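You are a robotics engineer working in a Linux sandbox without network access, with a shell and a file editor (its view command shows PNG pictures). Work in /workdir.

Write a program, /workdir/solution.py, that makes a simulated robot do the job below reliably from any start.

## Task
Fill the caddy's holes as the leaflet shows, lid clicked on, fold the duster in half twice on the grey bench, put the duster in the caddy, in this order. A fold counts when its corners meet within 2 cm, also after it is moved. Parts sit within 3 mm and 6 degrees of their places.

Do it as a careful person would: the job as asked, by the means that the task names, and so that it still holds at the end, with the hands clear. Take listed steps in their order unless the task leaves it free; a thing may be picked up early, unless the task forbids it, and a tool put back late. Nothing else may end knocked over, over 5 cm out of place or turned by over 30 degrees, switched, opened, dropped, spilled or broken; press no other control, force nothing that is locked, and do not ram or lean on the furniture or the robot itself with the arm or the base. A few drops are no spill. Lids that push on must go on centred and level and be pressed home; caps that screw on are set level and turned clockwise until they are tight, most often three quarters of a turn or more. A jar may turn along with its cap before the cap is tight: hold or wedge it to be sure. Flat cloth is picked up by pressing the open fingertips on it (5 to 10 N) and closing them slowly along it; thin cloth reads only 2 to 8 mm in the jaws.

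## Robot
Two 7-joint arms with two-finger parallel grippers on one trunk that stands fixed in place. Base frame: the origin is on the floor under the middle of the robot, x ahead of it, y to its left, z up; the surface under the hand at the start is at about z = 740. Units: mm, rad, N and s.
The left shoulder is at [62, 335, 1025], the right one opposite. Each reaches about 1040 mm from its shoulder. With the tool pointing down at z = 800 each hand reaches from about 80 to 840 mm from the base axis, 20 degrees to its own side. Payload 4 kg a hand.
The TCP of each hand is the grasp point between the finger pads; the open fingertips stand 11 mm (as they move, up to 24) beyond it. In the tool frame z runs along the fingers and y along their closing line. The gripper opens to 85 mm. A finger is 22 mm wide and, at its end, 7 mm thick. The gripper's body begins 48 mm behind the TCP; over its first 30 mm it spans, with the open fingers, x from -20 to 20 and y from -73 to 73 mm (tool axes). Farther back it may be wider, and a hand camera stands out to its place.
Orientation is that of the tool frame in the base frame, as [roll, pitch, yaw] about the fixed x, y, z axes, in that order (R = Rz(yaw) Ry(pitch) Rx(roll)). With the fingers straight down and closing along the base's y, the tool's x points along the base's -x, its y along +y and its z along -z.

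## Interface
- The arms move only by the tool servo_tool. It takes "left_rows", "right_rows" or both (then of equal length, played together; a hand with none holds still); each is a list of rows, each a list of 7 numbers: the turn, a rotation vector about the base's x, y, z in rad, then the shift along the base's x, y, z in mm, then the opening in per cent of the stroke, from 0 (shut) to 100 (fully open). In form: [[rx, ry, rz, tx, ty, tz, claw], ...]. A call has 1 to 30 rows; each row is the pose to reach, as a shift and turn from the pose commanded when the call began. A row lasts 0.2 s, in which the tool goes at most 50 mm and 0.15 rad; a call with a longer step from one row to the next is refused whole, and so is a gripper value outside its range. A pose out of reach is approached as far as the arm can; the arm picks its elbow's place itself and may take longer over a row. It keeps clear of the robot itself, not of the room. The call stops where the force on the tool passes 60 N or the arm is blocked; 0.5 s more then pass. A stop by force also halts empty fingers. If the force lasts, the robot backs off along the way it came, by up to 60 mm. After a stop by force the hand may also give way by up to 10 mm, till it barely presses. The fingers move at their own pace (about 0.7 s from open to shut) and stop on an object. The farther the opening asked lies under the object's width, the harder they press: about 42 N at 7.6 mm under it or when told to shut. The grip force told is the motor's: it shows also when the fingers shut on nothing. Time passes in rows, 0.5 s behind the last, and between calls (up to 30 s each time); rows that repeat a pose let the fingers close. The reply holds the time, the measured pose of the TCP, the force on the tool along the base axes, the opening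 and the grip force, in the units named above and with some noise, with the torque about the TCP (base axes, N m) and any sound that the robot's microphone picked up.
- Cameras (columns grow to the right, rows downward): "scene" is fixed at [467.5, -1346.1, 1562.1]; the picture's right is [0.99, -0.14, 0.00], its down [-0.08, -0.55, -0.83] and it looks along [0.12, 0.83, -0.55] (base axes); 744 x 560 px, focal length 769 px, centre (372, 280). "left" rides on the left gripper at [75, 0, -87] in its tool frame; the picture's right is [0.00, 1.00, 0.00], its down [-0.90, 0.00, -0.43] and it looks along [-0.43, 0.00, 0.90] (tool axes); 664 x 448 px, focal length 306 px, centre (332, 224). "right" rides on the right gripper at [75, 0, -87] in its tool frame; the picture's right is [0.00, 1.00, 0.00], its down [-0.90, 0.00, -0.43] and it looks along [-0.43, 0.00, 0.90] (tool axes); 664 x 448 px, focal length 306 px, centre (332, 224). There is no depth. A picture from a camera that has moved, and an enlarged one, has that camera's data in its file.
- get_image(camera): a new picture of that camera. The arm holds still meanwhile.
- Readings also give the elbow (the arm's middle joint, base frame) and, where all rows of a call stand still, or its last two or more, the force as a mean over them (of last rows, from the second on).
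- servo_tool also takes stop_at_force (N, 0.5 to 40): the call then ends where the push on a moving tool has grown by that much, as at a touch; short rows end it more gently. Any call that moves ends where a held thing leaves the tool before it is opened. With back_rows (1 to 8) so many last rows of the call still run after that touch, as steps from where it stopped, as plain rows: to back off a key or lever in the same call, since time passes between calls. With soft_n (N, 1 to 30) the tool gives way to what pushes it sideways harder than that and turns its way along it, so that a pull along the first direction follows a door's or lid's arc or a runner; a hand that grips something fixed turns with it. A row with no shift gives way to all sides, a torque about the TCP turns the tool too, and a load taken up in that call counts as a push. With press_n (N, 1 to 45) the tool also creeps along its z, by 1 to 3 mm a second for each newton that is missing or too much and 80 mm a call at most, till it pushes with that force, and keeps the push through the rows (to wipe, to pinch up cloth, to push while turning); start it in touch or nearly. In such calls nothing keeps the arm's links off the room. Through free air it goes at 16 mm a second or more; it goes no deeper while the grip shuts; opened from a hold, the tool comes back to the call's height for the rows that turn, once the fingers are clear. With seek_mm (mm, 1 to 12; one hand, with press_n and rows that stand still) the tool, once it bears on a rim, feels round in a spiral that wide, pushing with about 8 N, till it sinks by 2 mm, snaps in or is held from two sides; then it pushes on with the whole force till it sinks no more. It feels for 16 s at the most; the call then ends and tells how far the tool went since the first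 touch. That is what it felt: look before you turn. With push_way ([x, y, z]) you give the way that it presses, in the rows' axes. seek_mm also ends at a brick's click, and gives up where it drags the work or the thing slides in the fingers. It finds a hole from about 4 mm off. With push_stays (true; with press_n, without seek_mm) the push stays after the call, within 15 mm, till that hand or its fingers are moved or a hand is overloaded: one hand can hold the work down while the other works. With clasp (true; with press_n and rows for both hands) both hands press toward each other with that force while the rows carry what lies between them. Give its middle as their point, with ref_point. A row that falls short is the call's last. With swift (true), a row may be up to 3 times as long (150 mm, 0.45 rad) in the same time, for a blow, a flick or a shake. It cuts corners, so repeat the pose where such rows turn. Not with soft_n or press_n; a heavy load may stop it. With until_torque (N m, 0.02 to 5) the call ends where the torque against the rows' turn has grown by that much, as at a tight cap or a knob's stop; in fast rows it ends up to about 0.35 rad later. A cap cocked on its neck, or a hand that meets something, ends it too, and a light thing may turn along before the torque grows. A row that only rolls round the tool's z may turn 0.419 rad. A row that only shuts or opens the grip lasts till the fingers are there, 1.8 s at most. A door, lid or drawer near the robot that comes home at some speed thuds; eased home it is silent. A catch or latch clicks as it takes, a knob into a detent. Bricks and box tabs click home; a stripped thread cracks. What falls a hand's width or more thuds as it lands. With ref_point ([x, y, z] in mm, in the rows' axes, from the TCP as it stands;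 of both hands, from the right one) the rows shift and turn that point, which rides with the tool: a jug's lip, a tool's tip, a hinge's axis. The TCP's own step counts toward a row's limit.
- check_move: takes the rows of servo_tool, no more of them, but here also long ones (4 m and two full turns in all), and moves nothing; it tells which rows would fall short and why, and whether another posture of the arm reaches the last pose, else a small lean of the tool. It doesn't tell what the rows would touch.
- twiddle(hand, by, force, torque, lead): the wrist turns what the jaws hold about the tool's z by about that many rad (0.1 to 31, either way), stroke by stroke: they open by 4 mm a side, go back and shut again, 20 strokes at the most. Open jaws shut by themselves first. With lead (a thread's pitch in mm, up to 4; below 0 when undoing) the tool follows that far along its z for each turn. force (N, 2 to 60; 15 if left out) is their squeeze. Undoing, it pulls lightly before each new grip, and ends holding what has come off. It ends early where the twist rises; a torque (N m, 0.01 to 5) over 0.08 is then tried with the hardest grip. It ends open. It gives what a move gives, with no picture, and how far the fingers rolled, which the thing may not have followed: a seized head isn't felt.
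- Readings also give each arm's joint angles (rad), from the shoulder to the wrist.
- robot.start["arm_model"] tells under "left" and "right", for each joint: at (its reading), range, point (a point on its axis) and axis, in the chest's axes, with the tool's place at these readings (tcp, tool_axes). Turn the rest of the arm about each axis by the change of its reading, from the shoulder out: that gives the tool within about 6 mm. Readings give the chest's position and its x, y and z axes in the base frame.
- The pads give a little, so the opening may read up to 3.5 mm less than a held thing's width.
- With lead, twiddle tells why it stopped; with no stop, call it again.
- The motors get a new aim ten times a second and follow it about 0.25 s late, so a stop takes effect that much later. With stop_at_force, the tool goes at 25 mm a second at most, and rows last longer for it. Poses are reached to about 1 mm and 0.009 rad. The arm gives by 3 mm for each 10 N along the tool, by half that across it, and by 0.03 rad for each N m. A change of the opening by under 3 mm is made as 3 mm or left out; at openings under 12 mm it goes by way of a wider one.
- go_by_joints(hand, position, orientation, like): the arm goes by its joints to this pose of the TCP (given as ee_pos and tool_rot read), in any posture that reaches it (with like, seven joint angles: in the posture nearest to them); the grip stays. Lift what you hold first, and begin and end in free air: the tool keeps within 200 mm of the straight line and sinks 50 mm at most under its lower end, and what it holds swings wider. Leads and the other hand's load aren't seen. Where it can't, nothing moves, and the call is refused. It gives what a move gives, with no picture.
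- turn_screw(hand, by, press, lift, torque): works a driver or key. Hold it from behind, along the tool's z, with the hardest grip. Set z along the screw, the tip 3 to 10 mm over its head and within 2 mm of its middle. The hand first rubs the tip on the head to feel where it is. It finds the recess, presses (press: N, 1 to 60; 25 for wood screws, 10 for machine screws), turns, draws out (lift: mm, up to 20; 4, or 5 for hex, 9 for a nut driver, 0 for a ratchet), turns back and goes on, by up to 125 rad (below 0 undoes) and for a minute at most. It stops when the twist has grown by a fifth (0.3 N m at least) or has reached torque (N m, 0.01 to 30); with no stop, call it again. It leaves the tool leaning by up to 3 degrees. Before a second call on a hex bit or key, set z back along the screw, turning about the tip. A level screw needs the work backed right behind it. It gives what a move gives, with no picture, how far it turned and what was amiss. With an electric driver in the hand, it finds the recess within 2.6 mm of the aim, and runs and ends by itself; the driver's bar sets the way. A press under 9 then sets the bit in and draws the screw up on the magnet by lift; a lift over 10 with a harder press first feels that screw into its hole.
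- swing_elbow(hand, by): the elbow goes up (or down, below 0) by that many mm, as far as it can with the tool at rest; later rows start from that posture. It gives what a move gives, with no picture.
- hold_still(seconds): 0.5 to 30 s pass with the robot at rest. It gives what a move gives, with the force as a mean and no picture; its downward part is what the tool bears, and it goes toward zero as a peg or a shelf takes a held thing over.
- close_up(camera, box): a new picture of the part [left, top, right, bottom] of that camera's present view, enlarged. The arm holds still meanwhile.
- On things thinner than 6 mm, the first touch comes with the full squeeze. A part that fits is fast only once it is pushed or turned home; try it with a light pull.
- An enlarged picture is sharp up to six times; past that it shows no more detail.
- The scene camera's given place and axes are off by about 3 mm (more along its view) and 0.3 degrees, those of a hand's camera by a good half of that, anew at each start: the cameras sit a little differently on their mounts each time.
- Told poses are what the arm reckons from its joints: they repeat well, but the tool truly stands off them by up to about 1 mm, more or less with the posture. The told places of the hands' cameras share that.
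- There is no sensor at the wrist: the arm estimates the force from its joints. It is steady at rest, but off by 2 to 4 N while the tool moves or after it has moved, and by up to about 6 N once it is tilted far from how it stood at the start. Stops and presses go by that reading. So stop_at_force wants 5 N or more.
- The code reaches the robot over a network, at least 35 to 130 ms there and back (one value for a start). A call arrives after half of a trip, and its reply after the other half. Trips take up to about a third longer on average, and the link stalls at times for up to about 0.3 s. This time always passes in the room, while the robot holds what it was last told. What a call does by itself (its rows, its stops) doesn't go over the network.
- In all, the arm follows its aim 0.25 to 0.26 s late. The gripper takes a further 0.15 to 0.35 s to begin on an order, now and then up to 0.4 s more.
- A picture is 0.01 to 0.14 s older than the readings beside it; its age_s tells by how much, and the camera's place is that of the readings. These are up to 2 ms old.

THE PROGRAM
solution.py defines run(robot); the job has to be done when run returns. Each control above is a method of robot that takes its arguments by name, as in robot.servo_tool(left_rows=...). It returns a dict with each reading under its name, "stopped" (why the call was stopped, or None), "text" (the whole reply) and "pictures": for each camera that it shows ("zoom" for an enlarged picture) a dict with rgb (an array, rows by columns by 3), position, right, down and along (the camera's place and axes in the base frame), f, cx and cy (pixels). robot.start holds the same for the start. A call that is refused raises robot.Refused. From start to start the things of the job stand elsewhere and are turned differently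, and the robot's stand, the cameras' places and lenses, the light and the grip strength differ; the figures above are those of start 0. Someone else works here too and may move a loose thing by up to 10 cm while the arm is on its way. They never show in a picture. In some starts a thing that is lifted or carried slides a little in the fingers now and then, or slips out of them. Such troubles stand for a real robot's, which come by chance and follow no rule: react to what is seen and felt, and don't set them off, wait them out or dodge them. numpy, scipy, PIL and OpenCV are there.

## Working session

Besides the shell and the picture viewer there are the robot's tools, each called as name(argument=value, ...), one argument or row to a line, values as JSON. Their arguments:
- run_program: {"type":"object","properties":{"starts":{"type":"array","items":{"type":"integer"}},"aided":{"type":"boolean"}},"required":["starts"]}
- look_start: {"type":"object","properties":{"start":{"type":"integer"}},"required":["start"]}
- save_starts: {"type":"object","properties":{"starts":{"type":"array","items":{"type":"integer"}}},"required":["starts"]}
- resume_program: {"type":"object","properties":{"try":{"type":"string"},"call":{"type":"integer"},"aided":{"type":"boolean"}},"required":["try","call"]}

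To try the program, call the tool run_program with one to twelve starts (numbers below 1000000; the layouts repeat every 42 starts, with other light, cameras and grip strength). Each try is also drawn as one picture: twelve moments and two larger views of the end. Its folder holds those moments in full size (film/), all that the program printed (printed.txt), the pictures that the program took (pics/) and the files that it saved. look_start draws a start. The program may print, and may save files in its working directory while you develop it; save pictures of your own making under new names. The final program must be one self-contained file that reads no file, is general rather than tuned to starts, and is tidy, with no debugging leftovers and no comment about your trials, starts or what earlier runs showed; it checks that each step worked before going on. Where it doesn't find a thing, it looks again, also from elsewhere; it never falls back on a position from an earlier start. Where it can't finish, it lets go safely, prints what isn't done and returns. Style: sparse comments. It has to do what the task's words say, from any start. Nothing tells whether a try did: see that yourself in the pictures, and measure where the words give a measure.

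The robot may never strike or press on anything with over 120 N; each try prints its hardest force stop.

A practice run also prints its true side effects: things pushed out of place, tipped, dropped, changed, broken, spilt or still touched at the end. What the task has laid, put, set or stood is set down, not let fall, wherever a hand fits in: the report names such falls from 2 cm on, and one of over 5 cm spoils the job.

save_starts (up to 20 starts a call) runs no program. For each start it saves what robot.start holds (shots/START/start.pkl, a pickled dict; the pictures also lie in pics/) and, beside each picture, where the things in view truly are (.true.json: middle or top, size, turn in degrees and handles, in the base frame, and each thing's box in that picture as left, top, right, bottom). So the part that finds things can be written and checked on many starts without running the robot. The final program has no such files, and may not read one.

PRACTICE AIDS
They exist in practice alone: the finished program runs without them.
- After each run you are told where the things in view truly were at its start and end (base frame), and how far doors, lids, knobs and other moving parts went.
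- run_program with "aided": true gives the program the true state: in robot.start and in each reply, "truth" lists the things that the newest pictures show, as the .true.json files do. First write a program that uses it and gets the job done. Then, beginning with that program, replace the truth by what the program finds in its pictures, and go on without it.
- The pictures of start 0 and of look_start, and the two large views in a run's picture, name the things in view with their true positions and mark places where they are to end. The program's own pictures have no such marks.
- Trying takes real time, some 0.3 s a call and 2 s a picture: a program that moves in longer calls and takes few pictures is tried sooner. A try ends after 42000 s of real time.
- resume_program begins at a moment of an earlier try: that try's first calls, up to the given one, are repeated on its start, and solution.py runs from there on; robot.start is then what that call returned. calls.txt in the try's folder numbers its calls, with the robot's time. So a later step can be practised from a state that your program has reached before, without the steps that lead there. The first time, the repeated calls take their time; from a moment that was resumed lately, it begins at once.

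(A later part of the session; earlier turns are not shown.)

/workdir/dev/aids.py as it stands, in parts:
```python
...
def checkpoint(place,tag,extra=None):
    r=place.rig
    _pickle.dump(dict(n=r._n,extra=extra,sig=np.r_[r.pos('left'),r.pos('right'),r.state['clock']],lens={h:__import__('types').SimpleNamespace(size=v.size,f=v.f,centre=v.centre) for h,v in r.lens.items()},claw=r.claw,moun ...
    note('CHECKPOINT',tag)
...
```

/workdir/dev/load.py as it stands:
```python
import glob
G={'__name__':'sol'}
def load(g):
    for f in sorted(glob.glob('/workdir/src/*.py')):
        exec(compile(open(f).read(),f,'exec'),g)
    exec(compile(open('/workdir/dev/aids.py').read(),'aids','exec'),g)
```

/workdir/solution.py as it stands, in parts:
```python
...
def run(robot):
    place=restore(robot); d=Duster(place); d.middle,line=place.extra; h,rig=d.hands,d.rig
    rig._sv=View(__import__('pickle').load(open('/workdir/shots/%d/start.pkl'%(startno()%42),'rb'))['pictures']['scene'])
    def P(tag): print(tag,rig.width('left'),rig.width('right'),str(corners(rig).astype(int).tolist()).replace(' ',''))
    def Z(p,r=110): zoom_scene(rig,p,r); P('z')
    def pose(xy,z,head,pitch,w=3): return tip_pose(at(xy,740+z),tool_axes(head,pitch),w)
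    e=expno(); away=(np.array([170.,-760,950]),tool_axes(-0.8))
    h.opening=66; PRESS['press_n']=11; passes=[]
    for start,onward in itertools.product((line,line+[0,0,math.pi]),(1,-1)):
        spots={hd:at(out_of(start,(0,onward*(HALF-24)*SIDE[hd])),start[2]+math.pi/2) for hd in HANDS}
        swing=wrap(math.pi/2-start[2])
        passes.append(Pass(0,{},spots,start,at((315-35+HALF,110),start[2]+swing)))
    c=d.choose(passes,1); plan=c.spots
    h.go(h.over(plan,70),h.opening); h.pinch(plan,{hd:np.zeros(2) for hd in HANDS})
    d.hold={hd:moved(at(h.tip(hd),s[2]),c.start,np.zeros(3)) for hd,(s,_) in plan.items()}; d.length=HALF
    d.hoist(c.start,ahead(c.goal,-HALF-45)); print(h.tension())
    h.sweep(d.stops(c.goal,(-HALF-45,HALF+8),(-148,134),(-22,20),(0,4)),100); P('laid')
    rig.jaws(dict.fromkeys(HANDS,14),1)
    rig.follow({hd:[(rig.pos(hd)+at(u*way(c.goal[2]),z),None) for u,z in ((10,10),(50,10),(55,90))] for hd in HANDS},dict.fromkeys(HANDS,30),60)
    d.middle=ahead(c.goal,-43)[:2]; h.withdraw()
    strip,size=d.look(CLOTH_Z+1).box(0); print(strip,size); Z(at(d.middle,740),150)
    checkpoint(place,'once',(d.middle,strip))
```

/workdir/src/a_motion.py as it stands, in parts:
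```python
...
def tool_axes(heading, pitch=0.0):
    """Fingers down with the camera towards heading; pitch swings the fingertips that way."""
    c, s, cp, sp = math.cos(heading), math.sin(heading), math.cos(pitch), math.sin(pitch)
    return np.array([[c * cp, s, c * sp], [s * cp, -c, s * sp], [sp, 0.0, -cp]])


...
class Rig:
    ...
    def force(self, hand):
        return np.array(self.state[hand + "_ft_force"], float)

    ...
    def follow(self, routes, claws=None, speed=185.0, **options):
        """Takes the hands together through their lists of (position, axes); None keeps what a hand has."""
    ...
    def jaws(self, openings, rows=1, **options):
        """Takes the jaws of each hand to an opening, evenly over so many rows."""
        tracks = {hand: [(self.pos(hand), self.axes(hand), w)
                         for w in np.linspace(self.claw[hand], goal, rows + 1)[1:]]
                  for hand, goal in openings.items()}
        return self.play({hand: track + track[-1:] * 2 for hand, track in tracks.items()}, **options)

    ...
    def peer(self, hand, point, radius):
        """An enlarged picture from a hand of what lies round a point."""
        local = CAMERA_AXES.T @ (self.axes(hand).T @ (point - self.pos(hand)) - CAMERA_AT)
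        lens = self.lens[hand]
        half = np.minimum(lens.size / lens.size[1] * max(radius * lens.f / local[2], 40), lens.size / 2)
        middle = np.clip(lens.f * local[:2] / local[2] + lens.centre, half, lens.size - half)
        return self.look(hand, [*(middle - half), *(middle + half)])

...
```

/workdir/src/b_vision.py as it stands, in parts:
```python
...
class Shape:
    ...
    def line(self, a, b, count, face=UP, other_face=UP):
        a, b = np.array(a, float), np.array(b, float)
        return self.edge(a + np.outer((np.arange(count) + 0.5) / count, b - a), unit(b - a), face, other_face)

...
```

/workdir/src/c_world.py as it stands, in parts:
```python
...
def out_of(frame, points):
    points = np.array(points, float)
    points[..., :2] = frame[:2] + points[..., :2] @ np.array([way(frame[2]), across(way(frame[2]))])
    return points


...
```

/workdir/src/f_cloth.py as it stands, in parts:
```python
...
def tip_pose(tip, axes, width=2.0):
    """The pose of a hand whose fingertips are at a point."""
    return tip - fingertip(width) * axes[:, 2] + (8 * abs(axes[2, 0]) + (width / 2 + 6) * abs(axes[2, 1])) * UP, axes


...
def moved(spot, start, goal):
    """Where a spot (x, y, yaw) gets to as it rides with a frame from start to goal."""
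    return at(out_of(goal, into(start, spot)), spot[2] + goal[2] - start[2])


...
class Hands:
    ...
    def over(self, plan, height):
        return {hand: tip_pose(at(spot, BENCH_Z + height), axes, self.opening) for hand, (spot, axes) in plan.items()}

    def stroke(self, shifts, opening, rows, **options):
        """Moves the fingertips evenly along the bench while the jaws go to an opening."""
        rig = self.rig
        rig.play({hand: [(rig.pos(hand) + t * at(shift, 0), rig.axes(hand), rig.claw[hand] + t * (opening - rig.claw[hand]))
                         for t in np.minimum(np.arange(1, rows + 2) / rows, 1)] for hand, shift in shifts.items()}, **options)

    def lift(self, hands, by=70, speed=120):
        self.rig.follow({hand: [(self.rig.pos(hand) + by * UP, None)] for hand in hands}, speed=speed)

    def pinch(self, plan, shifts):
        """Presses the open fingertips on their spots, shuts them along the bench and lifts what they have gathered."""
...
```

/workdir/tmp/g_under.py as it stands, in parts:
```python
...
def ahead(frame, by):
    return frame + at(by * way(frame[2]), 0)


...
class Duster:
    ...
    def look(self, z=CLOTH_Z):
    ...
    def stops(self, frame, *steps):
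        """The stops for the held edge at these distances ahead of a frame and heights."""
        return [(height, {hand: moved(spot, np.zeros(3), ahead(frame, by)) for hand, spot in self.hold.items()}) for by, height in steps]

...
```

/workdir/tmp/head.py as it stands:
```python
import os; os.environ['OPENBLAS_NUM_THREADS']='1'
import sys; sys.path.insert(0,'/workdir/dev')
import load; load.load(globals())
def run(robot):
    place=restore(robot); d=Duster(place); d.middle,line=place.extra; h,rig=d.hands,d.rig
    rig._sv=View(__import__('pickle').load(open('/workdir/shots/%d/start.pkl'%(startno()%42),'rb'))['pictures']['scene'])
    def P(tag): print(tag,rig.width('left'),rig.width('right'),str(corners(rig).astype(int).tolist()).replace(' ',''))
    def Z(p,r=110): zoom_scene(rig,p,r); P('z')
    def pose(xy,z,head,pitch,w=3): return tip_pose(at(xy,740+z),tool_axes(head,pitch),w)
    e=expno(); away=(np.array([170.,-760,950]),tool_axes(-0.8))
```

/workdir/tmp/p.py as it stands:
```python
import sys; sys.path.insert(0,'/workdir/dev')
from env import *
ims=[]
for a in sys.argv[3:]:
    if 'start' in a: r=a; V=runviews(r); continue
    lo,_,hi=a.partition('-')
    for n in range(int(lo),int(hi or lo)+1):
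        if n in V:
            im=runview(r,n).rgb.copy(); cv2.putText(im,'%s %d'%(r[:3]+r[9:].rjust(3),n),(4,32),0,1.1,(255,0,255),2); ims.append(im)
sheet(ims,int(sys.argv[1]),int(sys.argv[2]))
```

View /workdir/tmp/a.png

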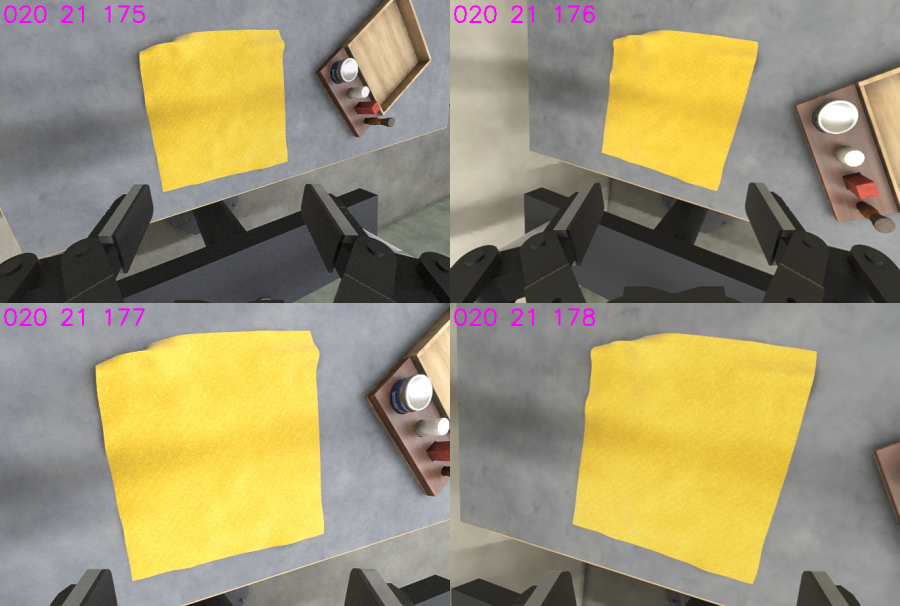

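```bash
cd /workdir && cat runs/041_start21/notes.txt; cut -c1-420 runs/041_start21/trace.txt | sed 's/J\[[^]]*\]//g'; grep -h pinched runs/0[123]*/notes.txt | sed 's/^\[[^]]*\] pinched//' | awk '{print}' | tr '\n' ';' | cut -c1-3500; sed -n '/def touch/,/def check_hold/p' tmp/f_old.py
```

```text
[178 t322] restored /workdir/runs/020_start21/cp_flat.pkl
[184 t346]   >> stopped in row 4 (right hand): the held thing left the tool; the commanded pose is now the measured one
[184 t346] pinched [2.1, 7.3] [2.1, 0.0] [-0.0, 0.0]
179 t331.8 (12s) servo_tool {'left_rows': 19, 'right_rows': 19} l [533.6 141.5 827.3] hd87 lean[-0. -0.] w66.0 F[0.9 0.6 0. ]  r [ 522.3 -122.3  829.2] hd88 lean[ 0. -0.] w66.3 F[ 1.6 -2.3 -1.7]   C[[671, -148, 741], [635, 147, 741], [379, 173, 741], [366, -138, 741]] 
180 t333.4 (13s) servo_tool {'left_rows': 5, 'right_rows': 5} l [533.4 142.1 764. ] hd87 lean[0. 0.] w66.0 F[0.2 0.  0.1]  r [ 521.2 -121.6  763.7] hd88 lean[-0.  0.] w66.3 F[ 1.2 -1.1  2.3]   C[[671, -148, 741], [635, 147, 741], [379, 173, 741], [366, -138, 741]] 
181 t334.6 (16s) servo_tool {'left_rows': 3, 'right_rows': 3} l [532.8 142.6 758.8] hd88 lean[-0. -0.] w66.0 F[0.5 0.8 1.6]  r [ 521.8 -121.4  758.9] hd87 lean[-0.  0.] w66.3 F[ 0.9 -1.1  2.5]   C[[671, -148, 741], [635, 147, 741], [379, 173, 741], [366, -138, 741]] 
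182 t335.9 (19s) servo_tool {'left_rows': 3, 'right_rows': 3, 'press_n': 11, 'push_way': [0, 0, -1]} l [534.  142.1 758.5] hd88 lean[-0. -0.] w67.1 F[-2.2  1.5 12. ]  r [ 522.6 -121.   758.1] hd87 lean[ 0. -0.] w66.8 F[-0.6 -1.4 10.6]   C[[671, -148, 741], [635, 147, 741], [379, 173, 741], [366, -138, 741]] 
183 t344.1 (50s) servo_tool {'left_rows': 12, 'right_rows': 12, 'press_n': 11, 'push_way': [0, 0, -1]} l [534.4 141.3 765.2] hd88 lean[ 0. -0.] w2.1 F[-0.9  0.1 12.2]  r [ 522.7 -119.8  765.3] hd87 lean[0. 0.] w7.3 F[ 0.  -1.1  9.5]   C[[656, -152, 741], [623, 144, 741], [403, 174, 741], [393, -140, 741]] 
184 t345.5 (56s) servo_tool {'left_rows': 4, 'right_rows': 4} l [533.  142.1 799.1] hd88 lean[-0.  0.] w2.1 F[0.3 0.  0.7]  r [ 522.1 -121.4  799.2] hd87 lean[0. 0.] w0.0 F[ 1.  -0.9 -1.9]   C[[657, -144, 741], [617, 144, 741], [406, 177, 741], [387, -136, 741]] stopped in row 4 (right hand): the held thing left the tool; the commanded pose is 
 [667.3 134.8 745.    7.2   2.6] [573.9  49.5 742.1   6.9   3.5]; [660.3 126.8 740.8   7.1   1.9] [583.4  15.8 743.4   6.1   0. ]; [563.  130.2 741.4   7.1   2.9]; [482.4  94.5 742.5   7.1   1.6]; [530.4 100.1 741.8   9.    1.9] [429.9   0.7 741.5   6.3   1.6]; [379.1 -13.2 741.    7.    3.8]; [615.5 296.9 742.3   6.9   0. ]; [621.2 284.7 742.2   7.4   4.1]; [625.7 275.8 742.2   6.9   1.7]; [628.5  53.  740.7   6.9   2. ]; [435.  116.7 740.6   7.3   0. ] [565.4   4.5 742.2   6.9   2.3]; [457.  -27.7 743.7   7.3   2. ] [657.1 -53.6 742.2   6.5   4.1]; [741.9   7.4   0.    2.3] [742.9   6.6   0.2   1.6]; [740.7   7.7   0.    1.6]; [742.6   8.3   0.    5.9] [743.2   6.9   0.2   4.3]; [743.4   7.5   0.    6.2] [740.7   8.2   0.    2.3]; [741.3   8.   -0.    4.3] [741.4   7.1  -0.    2. ]; [740.5   6.6   0.    2. ] [743.2   6.9   0.2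   2. ]; [741.2   7.1  -0.    3.5] [742.7   6.8   0.    5.1]; [747.    7.1   0.6   4.8] [743.3   6.8   0.    4.1]; [741.2   7.1  -0.    2.2] [741.9   6.4   0.    6.3]; [742.5   6.7   0.2   1.9] [741.4   8.6  -0.    6.7]; [740.7   6.9   0.    2.4] [740.8   6.9   0.    2.9]; [740.9   5.3   0.    2.4] [740.5   6.3   0.    2.4]; [740.4   7.1   0.    5.2] [740.7   6.5   0.    1.6]; [740.7   8.    0.    1.9] [740.6   6.2   0.    1.2]; [740.6   6.9   0.    2.4] [742.3   7.    0.    7.6]; [740.9   5.7   0.    1.9] [740.8   7.7   0.    6. ]; [740.9   6.1  -0.    2.4] [741.1   6.5   0.    6.8]; [743.1   7.3   0.    2.8] [745.5   6.9   0.4   3.2]; [741.7   7.9   0.    6.4]; [742.1   7.4  -0.    6.4] [742.8   6.9   0.    5.6]; [744.1   6.8   0.2   5.6] [742.    7.2   0.    5.2]; [744.4   7.9   0.2   3.2] [742.9   7.    0.    8. ]; [741.5   7.   -0.    2. ] [742.4   7.   -0.    7.1]; [742.8   6.9   0.2   2. ] [741.    7.2   0.    2.4]; [743.    6.8  -0.    5.6] [745.5   6.5   0.4  11.5]; [741.1   7.    0.    7.2] [740.3   7.2   0.    2.4]; [741.4   6.9   0.    2.4] [742.1   7.    0.2   1.6]; [740.9   6.7   0.    8.3] [740.9   7.    0.    8. ]; [740.7   6.5   0.    7.2] [741.    7.7   0.    6.7]; [741.9   6.6  -0.    8.3] [743.1   7.5   0.2   7.2]; [744.4   7.    0.2   7.2] [746.3   6.8   0.   11.2]; [740.6   5.5  -0.    2. ] [743.5   7.1   0.    3.6]; [740.6   6.6  -0.    2. ] [741.9   5.3   0.    5.2]; [740.5   8.6  -0.    3.2] [742.    6.9   0.    2. ]; [742.4   7.3   0.    4.8] [740.6   6.9   0.    0. ]; [740.7   6.4  -0.    5.6] [741.6   8.5   0.    3.6]; [740.4   8.    0.    4. ]; [740.6   7.3  -0.    2.4] [742.4   6.5  -0.    6.5]; [741.    7.    0.    6.8] [740.2   7.6   0.    1.9]; [741.5   7.4   0.    0.8] [740.7   6.1   0.   14.8]; 68 10 [14.4] [14.4] [0.0]; 56 10 [37.7, 36.4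] [0.0, 0.0] [0.2, 0.0]; 56 6 [0.0] [0.0] [-0.0]; 80 10 [2.0] [2.0] [-0.0]; 68 6 [2.0] [2.0] [0.0]; 68 6 [4.1] [2.0] [0.0]; 80 6 [5.2, 4.3] [2.8, 2.4] [0.0, -0.0]; 80 10 [6.4] [2.8] [-0.0]; 68 6 [14.4] [2.8] [0.0]; 68 6 [4.3] [1.5] [0.0]; 80 10 [12.7] [6.5] [0.0]; 80 10 [13.3] [12.7] [-0.0]; 68 10 [7.3] [2.9] [-0.0]; 80 6 [2.3] [2.3] [0.0]; 80 6 [2.1] [2.1] [0.0]; 80 10 [2.3] [2.3] [0.0]; 68 6 [2.9] [2.3] [0.0]; 80 10 [6.8] [2.3] [-0.0]; 56 10 [2.3] [2.3] [0.0]; 68 6 [2.9] [2.9] [0.0]; 56 10 [10.0] [4.3] [0.0]; 68 10 [1.9] [1.9] [0.0]; 56 10 [1.6] [1.6] [0.0]; 56 10 [4.8] [1.9] [0.0]; 80 6 [3.6] [3.1] [0.0]; 56 6 [4.8, 1.9] [4.3, 1.9] [-0.0, 0.0]; 80 6 [2.9, 2.4] [2.4, 2.4] [0.2, 0.2]; 56 10 [6.8] [2.4] [0.0]; 56 10 [1.6] [1.6] [0.0]; 80 10 [1.9, 3.1] [1.9, 2.4] [-0.0, 0.0]; 56 6 [4.4] [3.2] [0.0]; 56 10 [3.2] [2.0] [-0.0]; 56 6 [0.8] [0.8] [-0.
    def touch(self, plan, force):
        rig = self.rig
        for height, speed in ((7, 80), (1, 14)):
            rig.follow({hand: [pose] for hand, pose in self.over(plan, height).items()}, speed=speed)
        rig.jaws(dict.fromkeys(plan, self.opening), 1, press_n=force, push_way=DOWN)

    def stroke(self, shifts, opening, rows, **options):
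        """Moves the fingertips evenly along the bench while the jaws go to an opening."""
        rig = self.rig
        rig.play({hand: [(rig.pos(hand) + t * at(shift, 0), rig.axes(hand), rig.claw[hand] + t * (opening - rig.claw[hand]))
                         for t in np.minimum(np.arange(1, rows + 2) / rows, 1)] for hand, shift in shifts.items()}, **options)

    def lift(self, hands, by=70, speed=120):
        self.rig.follow({hand: [(self.rig.pos(hand) + by * UP, None)] for hand in hands}, speed=speed)

    def pinch(self, plan):
        rig = self.rig
        force = 10
        self.go({**PARK, **self.over(plan, 70)}, self.opening)
        self.touch(plan, force)
        self.shut(dict.fromkeys(plan, np.zeros(2)), force)
        before = [rig.width(h) for h in plan]
        self.lift(plan, 20, 50)
        note("pinched", self.opening, force, before, [rig.width(h) for h in plan], [round(float(rig.axes(h)[2, 0]), 1) for h in plan])
        self.check_hold(plan)

    def shut(self, shifts, force):
        """Closes the jaws along the bench."""
        self.stroke(shifts, 0, 11, press_n=force, push_way=DOWN)
        for _ in range(2):
            stuck = {hand: self.rig.width(hand) for hand in shifts if self.rig.width(hand) > 20}
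            if stuck:
                self.rig.claw.update(stuck)
                self.rig.jaws(dict.fromkeys(stuck, 0), 7, press_n=force, push_way=DOWN)

    def spot(self, hand):
        return at(self.tip(hand), split_axes(self.rig.axes(hand))[0])

    def check_hold(self, hands):
```

```bash
cd /workdir && python3 - <<'EOF'
s=open('solution.py').read()
s=s.replace("h.opening=66;","h.opening=72;").replace("HALF-24","HALF-30")
s=s.replace("h.pinch(plan,{hd:np.zeros(2) for hd in HANDS})","""Z0={hd:np.zeros(2) for hd in HANDS}
    for _ in range(3):
        try: h.pinch(plan,Z0); break
        except Failed: print('again'); h.lift(HANDS,-38,60); h.stroke(Z0,h.opening,9,**PRESS); h.lift(HANDS,20)""")
open('solution.py','w').write(s)
EOF
```

```text
(no output)
```

resume_program(
  try="020_start21",
  call=178,
  aided=true,
)

```text
start 21: the program ran to its end; ended at 373 s after 20 calls; force stops 0; side effects: none; picture: runs/042_start21/film.png
truly, at the start (base frame, mm): wooden caddy middle [560.0, -427.0, 757.0], turned -147.0 degrees; blue polish can middle [440.0, 119.0, 761.0], turned -165.0 degrees; white lime stick middle [455.0, -145.0, 768.0], turned 70.0 degrees; red rouge bar middle [416.0, -15.0, 771.0], turned 55.0 degrees; dabbing brush middle [384.0, -122.0, 781.0], turned -94.0 degrees; can lid middle [436.0, 245.0, 745.0], turned -158.0 degrees; duster middle [651.0, 141.0, 760.0], its own corners [[682.0, 242.0, 741.0], [663.0, 145.0, 741.0], [612.0, 3.0, 741.0], [648.0, 116.0, 756.0]], 19% lying open; grey bench top [675.0, -180.0, 740.0], turned -90.0 degrees; caddy top [583.0, -462.0, 746.0], turned -147.0 degrees
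truly, at the end (base frame, mm): wooden caddy middle [560.0, -427.0, 757.0], turned -147.0 degrees; blue polish can middle [561.0, -292.0, 767.0], turned 139.0 degrees; white lime stick middle [505.0, -328.0, 774.0], turned 73.0 degrees; red rouge bar middle [463.0, -357.0, 777.0], turned 33.0 degrees; dabbing brush middle [423.0, -382.0, 788.0], turned -91.0 degrees; can lid middle [561.0, -292.0, 786.0], turned -169.0 degrees; duster middle [437.0, 65.0, 742.0], its own corners [[295.0, -18.0, 708.0], [587.0, -10.0, 741.0], [607.0, 38.0, 747.0], [300.0, 7.0, 726.0]], 50% lying open; grey bench top [675.0, -180.0, 740.0], turned -90.0 degrees; caddy top [583.0, -463.0, 746.0], turned -147.0 degrees
2.891195213544628
laid 2.1 2.1 [[292,-18,711],[585,-14,741],[609,33,744],[300,6,727]]
[445.   56.8   0.1] [320.1 164.7]
z 85.3 85.3 [[295,-18,708],[587,-10,741],[607,38,747],[300,7,726]]
```

```bash
cd /workdir && rm tmp/a.png; python3 tmp/p.py 3 450 042_start21 179-260; grep 'CHECK\|pinched' runs/042_start21/notes.txt
```

```text
[184 t345] pinched [2.1, 2.1] [2.1, 2.1] [0.0, 0.0]
[198 t372] CHECKPOINT once
```

View /workdir/tmp/a.png

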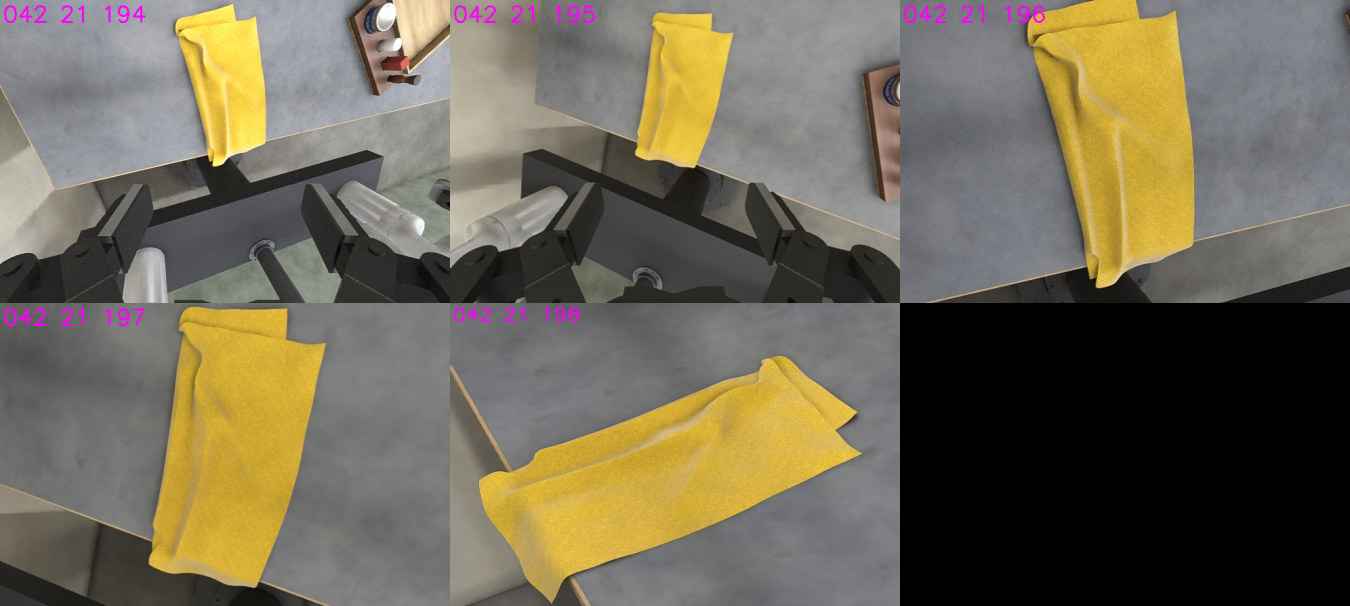

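```bash
cd /workdir; grep -o '^[0-9]* \|C\[\[.*\]\]' runs/042_start21/trace.txt | tr -d '\n' | sed 's/\]\]/]]\n/g' | head -11; grep -o '^[0-9]* \|C\[\[.*\]\]' runs/035_start21/trace.txt | tr -d '\n' | sed 's/\]\]/]]\n/g' | sed -n 4,9p
cat tmp/head.py - > solution.py <<'EOF'
    PARK['right']=away
    def drag(a,b,f,hd=0.0):
        h.go({'left':pose(a,40,hd,0),'right':away},0) if rig.claw['left']>5 else rig.follow({'left':[pose(a,40,hd,0)]})
        rig.follow({'left':[pose(a,7,hd,0)]},speed=80); rig.follow({'left':[pose(a,2,hd,0)]},speed=14)
        rig.jaws({'left':0},1,press_n=f,push_way=[0,0,-1])
        h.stroke({'left':np.subtract(b,a)},0,6,press_n=f,push_way=[0,0,-1]); print(rig.force('left'),h.tip('left'))
        h.lift(['left'],45); Z(at((540,40),745),90)
    drag((555,55),(580,55),3)
    drag((570,55),(570,80),8)
    drag((450,125),(480,125),3)
    drag((580,70),(620,70),15)
EOF
```

```text
179 C[[671, -148, 741], [635, 147, 741], [379, 173, 741], [366, -138, 741]]
180 C[[671, -148, 741], [635, 147, 741], [379, 173, 741], [366, -138, 741]]
181 C[[671, -148, 741], [635, 147, 741], [379, 173, 741], [366, -138, 741]]
182 C[[671, -148, 741], [635, 147, 741], [379, 173, 741], [366, -138, 741]]
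183 C[[648, -146, 741], [617, 142, 741], [418, 175, 741], [402, -139, 741]]
184 C[[646, -146, 741], [608, 150, 741], [428, 178, 741], [399, -134, 741]]
185 C[[284, -111, 801], [560, -124, 817], [580, -114, 817], [300, -67, 814]]
186 C[[292, -18, 711], [585, -14, 741], [609, 33, 744], [300, 6, 727]]
187 C[[295, -17, 708], [584, -16, 741], [608, 30, 745], [300, 8, 725]]
188 C[[295, -18, 708], [587, -10, 741], [607, 38, 747], [300, 7, 726]]
189 C[[295, -18, 708], [587, -10, 741], [607, 38, 747], [300, 7, 726]]
182 C[[671, -148, 741], [635, 147, 741], [379, 173, 741], [366, -138, 741]]
183 C[[650, -147, 741], [613, 143, 741], [419, 180, 741], [398, -136, 741]]
184 C[[651, -144, 741], [610, 146, 741], [416, 184, 741], [390, -131, 741]]
185 C[[362, -119, 765], [652, -125, 782], [672, -134, 777], [379, -108, 766]]
186 C[[365, -67, 742], [671, -40, 742], [682, -48, 741], [367, -55, 741]]
187 C[[366, -67, 742], [672, -39, 742], [682, -48, 741], [368, -55, 741]]
```

resume_program(
  try="042_start21",
  call=198,
  aided=true,
)

```text
start 21: the program ran to its end; ended at 413 s after 28 calls; force stops 0; side effects: none; picture: runs/043_start21/film.png
truly, at the start (base frame, mm): wooden caddy middle [560.0, -427.0, 757.0], turned -147.0 degrees; blue polish can middle [440.0, 119.0, 761.0], turned -165.0 degrees; white lime stick middle [455.0, -145.0, 768.0], turned 70.0 degrees; red rouge bar middle [416.0, -15.0, 771.0], turned 55.0 degrees; dabbing brush middle [384.0, -122.0, 781.0], turned -94.0 degrees; can lid middle [436.0, 245.0, 745.0], turned -158.0 degrees; duster middle [651.0, 141.0, 760.0], its own corners [[682.0, 242.0, 741.0], [663.0, 145.0, 741.0], [612.0, 3.0, 741.0], [648.0, 116.0, 756.0]], 19% lying open; grey bench top [675.0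, -180.0, 740.0], turned -90.0 degrees; caddy top [583.0, -462.0, 746.0], turned -147.0 degrees
truly, at the end (base frame, mm): wooden caddy middle [560.0, -427.0, 757.0], turned -147.0 degrees; blue polish can middle [561.0, -292.0, 767.0], turned 139.0 degrees; white lime stick middle [505.0, -328.0, 774.0], turned 73.0 degrees; red rouge bar middle [463.0, -357.0, 777.0], turned 33.0 degrees; dabbing brush middle [423.0, -382.0, 788.0], turned -91.0 degrees; can lid middle [561.0, -292.0, 786.0], turned -169.0 degrees; duster middle [521.0, 74.0, 743.0], its own corners [[367.0, -22.0, 741.0], [675.0, 9.0, 741.0], [693.0, 57.0, 747.0], [382.0, 7.0, 741.0]], 52% lying open; grey bench top [675.0, -180.0, 740.0], turned -90.0 degrees; caddy top [583.0, -463.0, 746.0], turned -147.0 degrees; leaflet middle [883.0, -241.0, 873.0], turned -98.0 degrees
[-0.6  1.   2.7] [579.8  55.8 741.3]
z 0.0 0.0 [[302,-26,739],[611,-9,741],[631,39,747],[317,2,741]]
[ 1.8 -2.   8. ] [570.9  77.  741.1]
z 0.0 0.0 [[311,-29,741],[617,20,741],[633,66,747],[325,1,741]]
[-1.8  0.   3. ] [479.8 125.2 740.9]
z 0.0 0.0 [[328,-15,741],[635,11,741],[653,57,747],[343,14,741]]
[-4.1 -0.8 15.1] [621.4  67.7 740.8]
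z 0.0 0.0 [[367,-22,741],[675,9,741],[693,57,747],[382,7,741]]
```

```bash
cd /workdir && rm tmp/a.png; python3 tmp/p.py 2 500 043_start21 179-260
```

```text
(no output)
```

View /workdir/tmp/a.png

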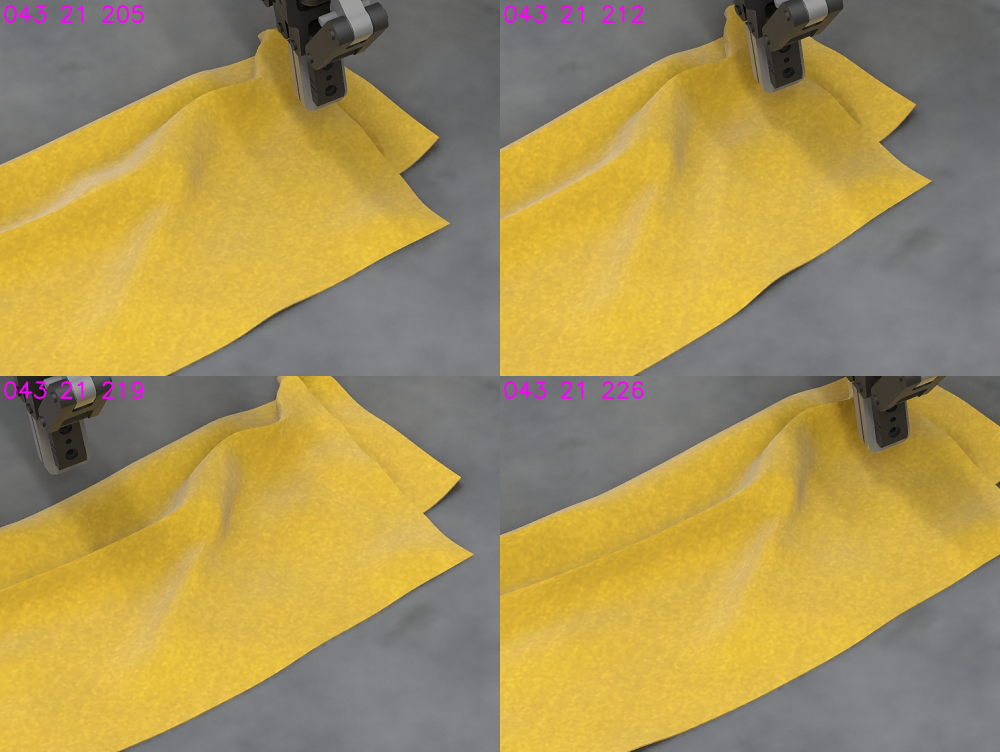

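```bash
cd /workdir; for n in 021 022 023 024 025; do r=runs/${n}_start21; echo "== $r"; sed -n '5,60p' $r/solution.py | grep -v 'def P\|def Z\|def pose\|rig._sv\|restore' | cut -c1-210; cat $r/printed.txt | head -12 | cut -c1-110; done
```

```text
== runs/021_start21
    h,rig=d.hands,d.rig
    h.opening=opening
    spot=at(edge+(opening/2-depth)*way(out),out+math.pi/2)
    _,plan=h.plan({hand:spot},{hand:spot})
    spot,axes=plan[hand]
    axes=turn(at(tilt*across(way(out)),0))@axes
    plan={hand:(spot,axes)}
    h.touch(plan,force)
    for w in (opening/2,0):
        h.stroke({hand:-opening/4*way(out)},w,6,press_n=force,push_way=DOWN)
        zoom_scene(rig,at(edge-20*way(out),755),45)
    w=rig.width(hand)
    h.lift(plan,35,50); zoom_scene(rig,at(edge-20*way(out),770),55)
    print(depth,opening,tilt,w,rig.width(hand))
    h.lift(plan,-31,50); rig.jaws({hand:25},2); h.lift(plan); zoom_scene(rig,at(edge-20*way(out),755),70)
def run(robot):
    a=line[2]+math.pi/2; a+=math.pi*(math.cos(a)<0)
    scoop(d,'left',line[:2]-156*way(a)+[0,-50],a+math.pi,32,44,0.04)
    scoop(d,'left',line[:2]+156*way(a)+[0,-50],a,47,60,0.08)
32 44 0.04 2.3 2.3
47 60 0.08 2.1 2.1
== runs/022_start21
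def run(robot):
    Z=lambda r=100:zoom_scene(rig,at(line,770),r)
    e=expno()
    def pinch(u,v,opening,force,rows):
        h.opening=opening
        spot=at(out_of(line,(u,v)),line[2]); _,plan=h.plan({'left':spot},{'left':spot})
        h.touch(plan,force); rig.jaws({'left':0},rows,press_n=force,push_way=DOWN); return plan
    if e==0:
        plan=pinch(60,0,84,8,12); Z(); print(rig.width('left'),corners(rig).astype(int).tolist())
        for k in (30,30,40):
            h.lift(plan,k,50); Z(); print(rig.width('left'),corners(rig).astype(int).tolist())
    else:
        for v,f,rows in ((0,30,12),(-90,3,26),(90,16,2)):
            plan=pinch(-54,v,66,f,rows); w=rig.width('left'); h.lift(plan,25,50); Z(); print(f,w,rig.width('left'))
            h.lift(plan,-23,50); h.stroke({'left':np.zeros(2)},66,8,press_n=5,push_way=DOWN); h.lift(plan)
        Z()
3.6 [[387, 98, 742], [668, 118, 741], [672, 123, 741], [388, 97, 741]]
3.6 [[392, 100, 742], [662, 121, 741], [667, 127, 741], [392, 99, 741]]
3.6 [[407, 104, 742], [650, 126, 741], [655, 131, 741], [408, 103, 741]]
3.6 [[448, 103, 742], [619, 135, 741], [624, 140, 741], [447, 106, 741]]
== runs/023_start21
def run(robot):
    Z=lambda r=100:zoom_scene(rig,at(line,770),r)
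    e=expno()
    def pinch(u,v,opening,force,rows):
        h.opening=opening
        spot=at(out_of(line,(u,v)),line[2]); _,plan=h.plan({'left':spot},{'left':spot})
        h.touch(plan,force); rig.jaws({'left':0},rows,press_n=force,push_way=DOWN); return plan
    if e==0:
        plan=pinch(60,0,84,8,12); Z(); print(rig.width('left'),corners(rig).astype(int).tolist())
        for k in (30,30,40):
            h.lift(plan,k,50); Z(); print(rig.width('left'),corners(rig).astype(int).tolist())
    else:
        for v,f,rows in ((0,30,12),(-90,3,26),(90,16,2)):
            plan=pinch(-54,v,66,f,rows); w=rig.width('left'); h.lift(plan,25,50); Z(); print(f,w,rig.width('left'))
            h.lift(plan,-23,50); h.stroke({'left':np.zeros(2)},66,8,press_n=5,push_way=DOWN); h.lift(plan)
        Z()
30 75.9 60.8
3 2.3 2.3
16 6.0 2.1
== runs/024_start21
        zoom_scene(rig,p,r); print(rig.width('left'),rig.width('right'),corners(rig).astype(int).tolist())
    e=expno(); away=(np.array([170.,-760,950]),tool_axes(-0.8))
    h.opening=84; hd=line[2]
    O=out_of(line,(62,0)); N=out_of(line,(-58,0))
    if e==0:
        PARK['right']=away
        plan={'left':(at(O,hd+math.pi),tool_axes(hd+math.pi,0.3))}
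        h.touch(plan,7); rig.jaws({'left':0},12,press_n=7,push_way=DOWN)
        rig.follow({'left':[pose(line,100,hd+math.pi,0.3),pose(line,230,hd+math.pi,0.1)]},speed=100); Z(at(line,870),130)
        rig.follow({'left':[pose(line,230,0,-0.3)]},speed=100); Z(at(line,870),130)
        rig.follow({'left':[pose(line[:2]+[0,y],z,0,-0.3) for y,z in ((-130,200),(-60,160),(80,25),(110,4))]},speed=100); Z(at(line,750))
    else:
        plan={'left':(at(O,hd),tool_axes(hd,-0.35))}
        B=lambda z,w:pose(N+18*way(hd),z,hd+math.pi,-0.6,w)
        h.go({**h.over(plan,70),'right':pose(N-30*way(hd),70,hd+math.pi,-0.6,70)},84)
        for z,sp in ((7,80),(1,14)): rig.follow({'left':[h.over(plan,z)['left']]},speed=sp)
        rig.jaws({'left':84},1,press_n=7,push_way=DOWN); rig.jaws({'left':0},12,press_n=7,push_way=DOWN)
        h.lift(plan,60,50)
        rig.follow({'right':[B(50,70),B(5,70)]},{'right':70},60); rig.look('right')
        rig.play({'right':[(*B(5,w),w) for w in list(np.linspace(70,0,9))+[0,0]]}); rig.look('right'); print(rig.width('left'),rig.width('right'))
        plan={k:(at(h.tip(k),split_axes(rig.axes(k))[0]),None) for k in HANDS}
        start=at((plan['left'][0]+plan['right'][0])/2,hd-math.pi/2); goal=start+[50,0,0]
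        d.trail(plan,start,goal,HALF,45,15)
        rig.jaws(dict.fromkeys(HANDS, 14), 1)
        rig.follow({hand: [(rig.pos(hand) + at(u * way(goal[2]), z), None) for u, z in ((10, 14), (50, 14), (55, 70))] for hand in HANDS},dict.fromkeys(HANDS, 30), 60)
        h.go({'right':away},85); Z(at(line,750))
3.6 84.8 [[494, 93, 813], [538, 97, 813], [527, 89, 802], [486, 95, 803]]
3.6 84.8 [[561, 128, 798], [559, 161, 798], [553, 153, 790], [538, 124, 791]]
3.6 84.8 [[568, 104, 742], [577, 123, 741], [563, 113, 741], [548, 98, 744]]
== runs/025_start21
        zoom_scene(rig,p,r); print(rig.width('left'),rig.width('right'),corners(rig).astype(int).tolist())
    e=expno(); away=(np.array([170.,-760,950]),tool_axes(-0.8))
    h.opening=84; hd=line[2]
    O=out_of(line,(62,0)); N=out_of(line,(-58,0))
    if e==0:
        PARK['right']=away
        plan={'left':(at(O,hd+math.pi),tool_axes(hd+math.pi,0.3))}
        h.touch(plan,7); rig.jaws({'left':0},12,press_n=7,push_way=DOWN)
        rig.follow({'left':[pose(line,100,hd+math.pi,0.3),pose(line,230,hd+math.pi,0.1)]},speed=100); Z(at(line,870),130)
        rig.follow({'left':[pose(line,230,0,-0.3)]},speed=100); Z(at(line,870),130)
        rig.follow({'left':[pose(line[:2]+[0,y],z,0,-0.3) for y,z in ((-130,200),(-60,160),(80,25),(110,4))]},speed=100); Z(at(line,750))
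    else:
        plan={'left':(at(O,hd),tool_axes(hd,-0.35))}
        B=lambda z,w:pose(N+18*way(hd),z,hd+math.pi,-0.6,w)
        h.go({**h.over(plan,70),'right':pose(N-30*way(hd),70,hd+math.pi,-0.6,70)},84)
        for z,sp in ((7,80),(1,14)): rig.follow({'left':[h.over(plan,z)['left']]},speed=sp)
        rig.jaws({'left':84},1,press_n=7,push_way=DOWN); rig.jaws({'left':0},12,press_n=7,push_way=DOWN)
        h.lift(plan,60,50)
        rig.follow({'right':[B(50,70),B(5,70)]},{'right':70},60); rig.look('right')
        rig.play({'right':[(*B(5,w),w) for w in list(np.linspace(70,0,9))+[0,0]]}); rig.look('right'); print(rig.width('left'),rig.width('right'))
        plan={k:(at(h.tip(k),split_axes(rig.axes(k))[0]),None) for k in HANDS}
        start=at((plan['left'][0]+plan['right'][0])/2,hd-math.pi/2); goal=start+[50,0,0]
        d.trail(plan,start,goal,HALF,45,15)
        rig.jaws(dict.fromkeys(HANDS, 14), 1)
        rig.follow({hand: [(rig.pos(hand) + at(u * way(goal[2]), z), None) for u, z in ((10, 14), (50, 14), (55, 70))] for hand in HANDS},dict.fromkeys(HANDS, 30), 60)
        h.go({'right':away},85); Z(at(line,750))
3.6 4.4
29.6 85.3 [[485, 81, 742], [493, 88, 741], [491, 75, 742], [439, 119, 743]]
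```

```bash
cd /workdir && rm tmp/a.png; python3 tmp/p.py 4 400 022_start21 196-260 023_start21 196-260 025_start21 196-260
```

```text
(no output)
```

View /workdir/tmp/a.png

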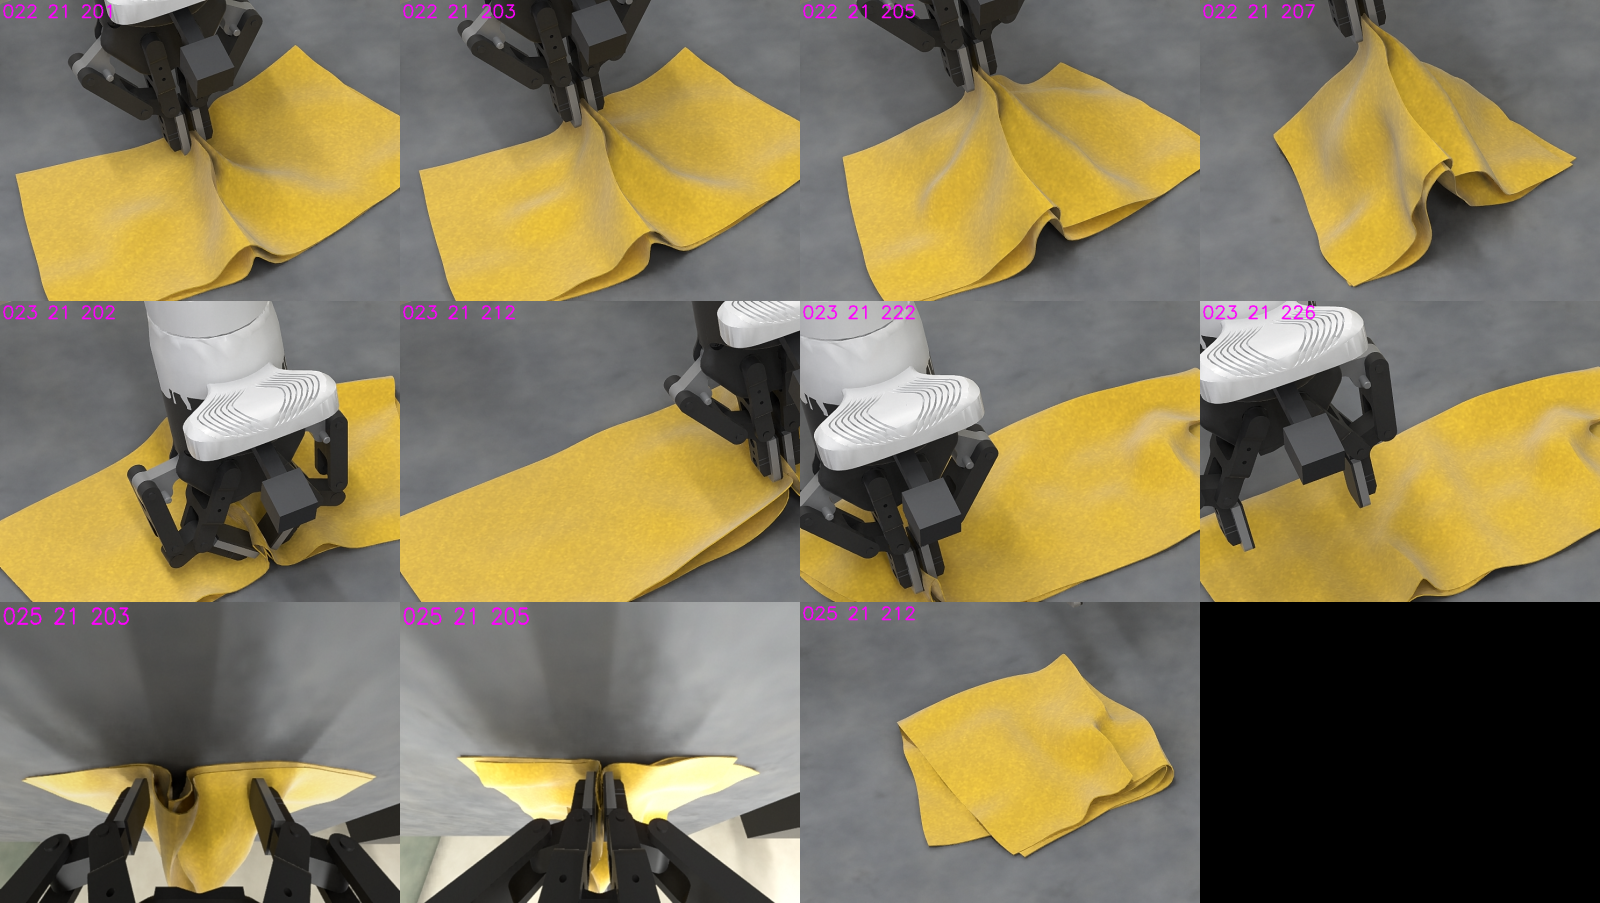

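```bash
cd /workdir && cat tmp/head.py - > solution.py <<'EOF'
    PARK['right']=away
    a=out_of(line,(-55,0))
    h.go({'left':pose(a,40,0,0),'right':away},0)
    rig.follow({'left':[pose(a,7,0,0)]},speed=80); rig.follow({'left':[pose(a,2,0,0)]},speed=14)
    rig.jaws({'left':0},1,press_n=5,push_way=[0,0,-1])
    h.stroke({'left':np.array([0,-140])},0,12,press_n=5,push_way=[0,0,-1])
    h.lift(['left'],100); d.middle=line[:2]-[0,140]
    strip,size=d.look(CLOTH_Z+1).box(line[2]); print(strip,size); Z(at(d.middle,740),150)
    checkpoint(place,'once',(d.middle,strip))
EOF
```

```text
(no output)
```

resume_program(
  try="020_start21",
  call=195,
  aided=true,
)

```text
start 21: the program ran to its end; ended at 379 s after 12 calls; force stops 0; side effects: none; picture: runs/044_start21/film.png
truly, at the start (base frame, mm): wooden caddy middle [560.0, -427.0, 757.0], turned -147.0 degrees; blue polish can middle [440.0, 119.0, 761.0], turned -165.0 degrees; white lime stick middle [455.0, -145.0, 768.0], turned 70.0 degrees; red rouge bar middle [416.0, -15.0, 771.0], turned 55.0 degrees; dabbing brush middle [384.0, -122.0, 781.0], turned -94.0 degrees; can lid middle [436.0, 245.0, 745.0], turned -158.0 degrees; duster middle [651.0, 141.0, 760.0], its own corners [[682.0, 242.0, 741.0], [663.0, 145.0, 741.0], [612.0, 3.0, 741.0], [648.0, 116.0, 756.0]], 19% lying open; grey bench top [675.0, -180.0, 740.0], turned -90.0 degrees; caddy top [583.0, -462.0, 746.0], turned -147.0 degrees
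truly, at the end (base frame, mm): wooden caddy middle [560.0, -427.0, 757.0], turned -147.0 degrees; blue polish can middle [561.0, -292.0, 767.0], turned 139.0 degrees; white lime stick middle [505.0, -328.0, 774.0], turned 73.0 degrees; red rouge bar middle [463.0, -357.0, 777.0], turned 33.0 degrees; dabbing brush middle [423.0, -382.0, 788.0], turned -91.0 degrees; can lid middle [561.0, -292.0, 786.0], turned -169.0 degrees; duster middle [520.0, 15.0, 742.0], its own corners [[364.0, -56.0, 742.0], [676.0, -57.0, 741.0], [681.0, -52.0, 741.0], [367.0, -56.0, 741.0]], 52% lying open; grey bench top [675.0, -180.0, 740.0], turned -90.0 degrees; caddy top [583.0, -463.0, 746.0], turned -147.0 degrees
[520.   17.    1.6] [158.7 321.3]
z 85.3 85.3 [[364,-56,742],[676,-57,741],[681,-52,741],[367,-56,741]]
```

```bash
cd /workdir && grep 'CHECK' runs/044_start21/notes.txt; echo 0 > tmp/exp; cat tmp/head.py - > solution.py <<'EOF'
    W,lead,F=[(72,0,9),(72,20,9),(72,72,9)][e]; h.opening=W; PR={**PRESS,'press_n':F}
    plan={'left':(ahead(line,60),tool_axes(line[2],-0.1)),'right':(ahead(line+[0,0,-math.pi],56),tool_axes(line[2]-math.pi,-0.05))}
    rig.follow({hd:[p] for hd,p in h.over(plan,70).items()},dict.fromkeys(HANDS,W))
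    def touch(hs):
        for z,sp in ((8,80),(2,14)): rig.follow({hd:[h.over(plan,z)[hd]] for hd in hs},speed=sp)
        rig.jaws({hd:rig.claw[hd] for hd in hs},1,**PR)
    if lead:
        touch(['left']); rig.jaws({'left':W-lead},2+lead//8,**PR); touch(['right'])
    else: touch(HANDS)
    def look(): [rig.peer(hd,h.tip(hd),60) for hd in HANDS]
    rig.jaws({hd:min(rig.claw[hd],40) for hd in HANDS},6,**PR); look()
    rig.jaws(dict.fromkeys(HANDS,0),7,**PR); P('shut'); h.lift(HANDS,40,60); look()
    start=line+[0,0,-math.pi/2]; goal=ahead(start,40)
    d.hold={hd:moved(at(h.tip(hd),s[2]),start,np.zeros(3)) for hd,(s,_) in plan.items()}
    def go(*st): rig.follow({hd:[tip_pose(at(sp[hd],740+z),plan[hd][1]) for z,sp in d.stops(goal,*st)] for hd in HANDS},speed=100)
    go((-40,170),(-190,175)); Z(at(ahead(goal,-190),840),110)
    go((-190,150),(-140,118),(-22,20),(0,6)); Z(at(line,750),100)
EOF
```

```text
[207 t378] CHECKPOINT once
```

resume_program(
  try="044_start21",
  call=207,
  aided=true,
)

```text
start 21: the program ran to its end; ended at 413 s after 15 calls; force stops 0; side effects: pk cloth is still touched; picture: runs/045_start21/film.png
truly, at the start (base frame, mm): wooden caddy middle [560.0, -427.0, 757.0], turned -147.0 degrees; blue polish can middle [440.0, 119.0, 761.0], turned -165.0 degrees; white lime stick middle [455.0, -145.0, 768.0], turned 70.0 degrees; red rouge bar middle [416.0, -15.0, 771.0], turned 55.0 degrees; dabbing brush middle [384.0, -122.0, 781.0], turned -94.0 degrees; can lid middle [436.0, 245.0, 745.0], turned -158.0 degrees; duster middle [651.0, 141.0, 760.0], its own corners [[682.0, 242.0, 741.0], [663.0, 145.0, 741.0], [612.0, 3.0, 741.0], [648.0, 116.0, 756.0]], 19% lying open; grey bench top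 [675.0, -180.0, 740.0], turned -90.0 degrees; caddy top [583.0, -462.0, 746.0], turned -147.0 degrees
truly, at the end (base frame, mm): wooden caddy middle [560.0, -427.0, 757.0], turned -147.0 degrees; blue polish can middle [561.0, -292.0, 767.0], turned 139.0 degrees; white lime stick middle [505.0, -328.0, 774.0], turned 73.0 degrees; red rouge bar middle [463.0, -357.0, 777.0], turned 33.0 degrees; dabbing brush middle [423.0, -382.0, 788.0], turned -91.0 degrees; can lid middle [561.0, -292.0, 786.0], turned -169.0 degrees; duster middle [507.0, 25.0, 746.0], its own corners [[428.0, -50.0, 741.0], [444.0, -34.0, 741.0], [427.0, -21.0, 741.0], [424.0, -44.0, 741.0]], 24% lying open; grey bench top [675.0, -180.0, 740.0], turned -90.0 degrees; caddy top [583.0, -463.0, 746.0], turned -147.0 degrees; leaflet middle [883.0, -241.0, 873.0], turned -98.0 degrees
shut 2.3 6.5 [[404,-57,742],[643,-56,741],[654,-47,742],[395,-54,742]]
z 2.3 2.9 [[363,-32,784],[370,-35,789],[386,-26,774],[359,-25,774]]
z 2.3 2.9 [[428,-50,741],[444,-34,741],[427,-21,741],[424,-44,741]]
```

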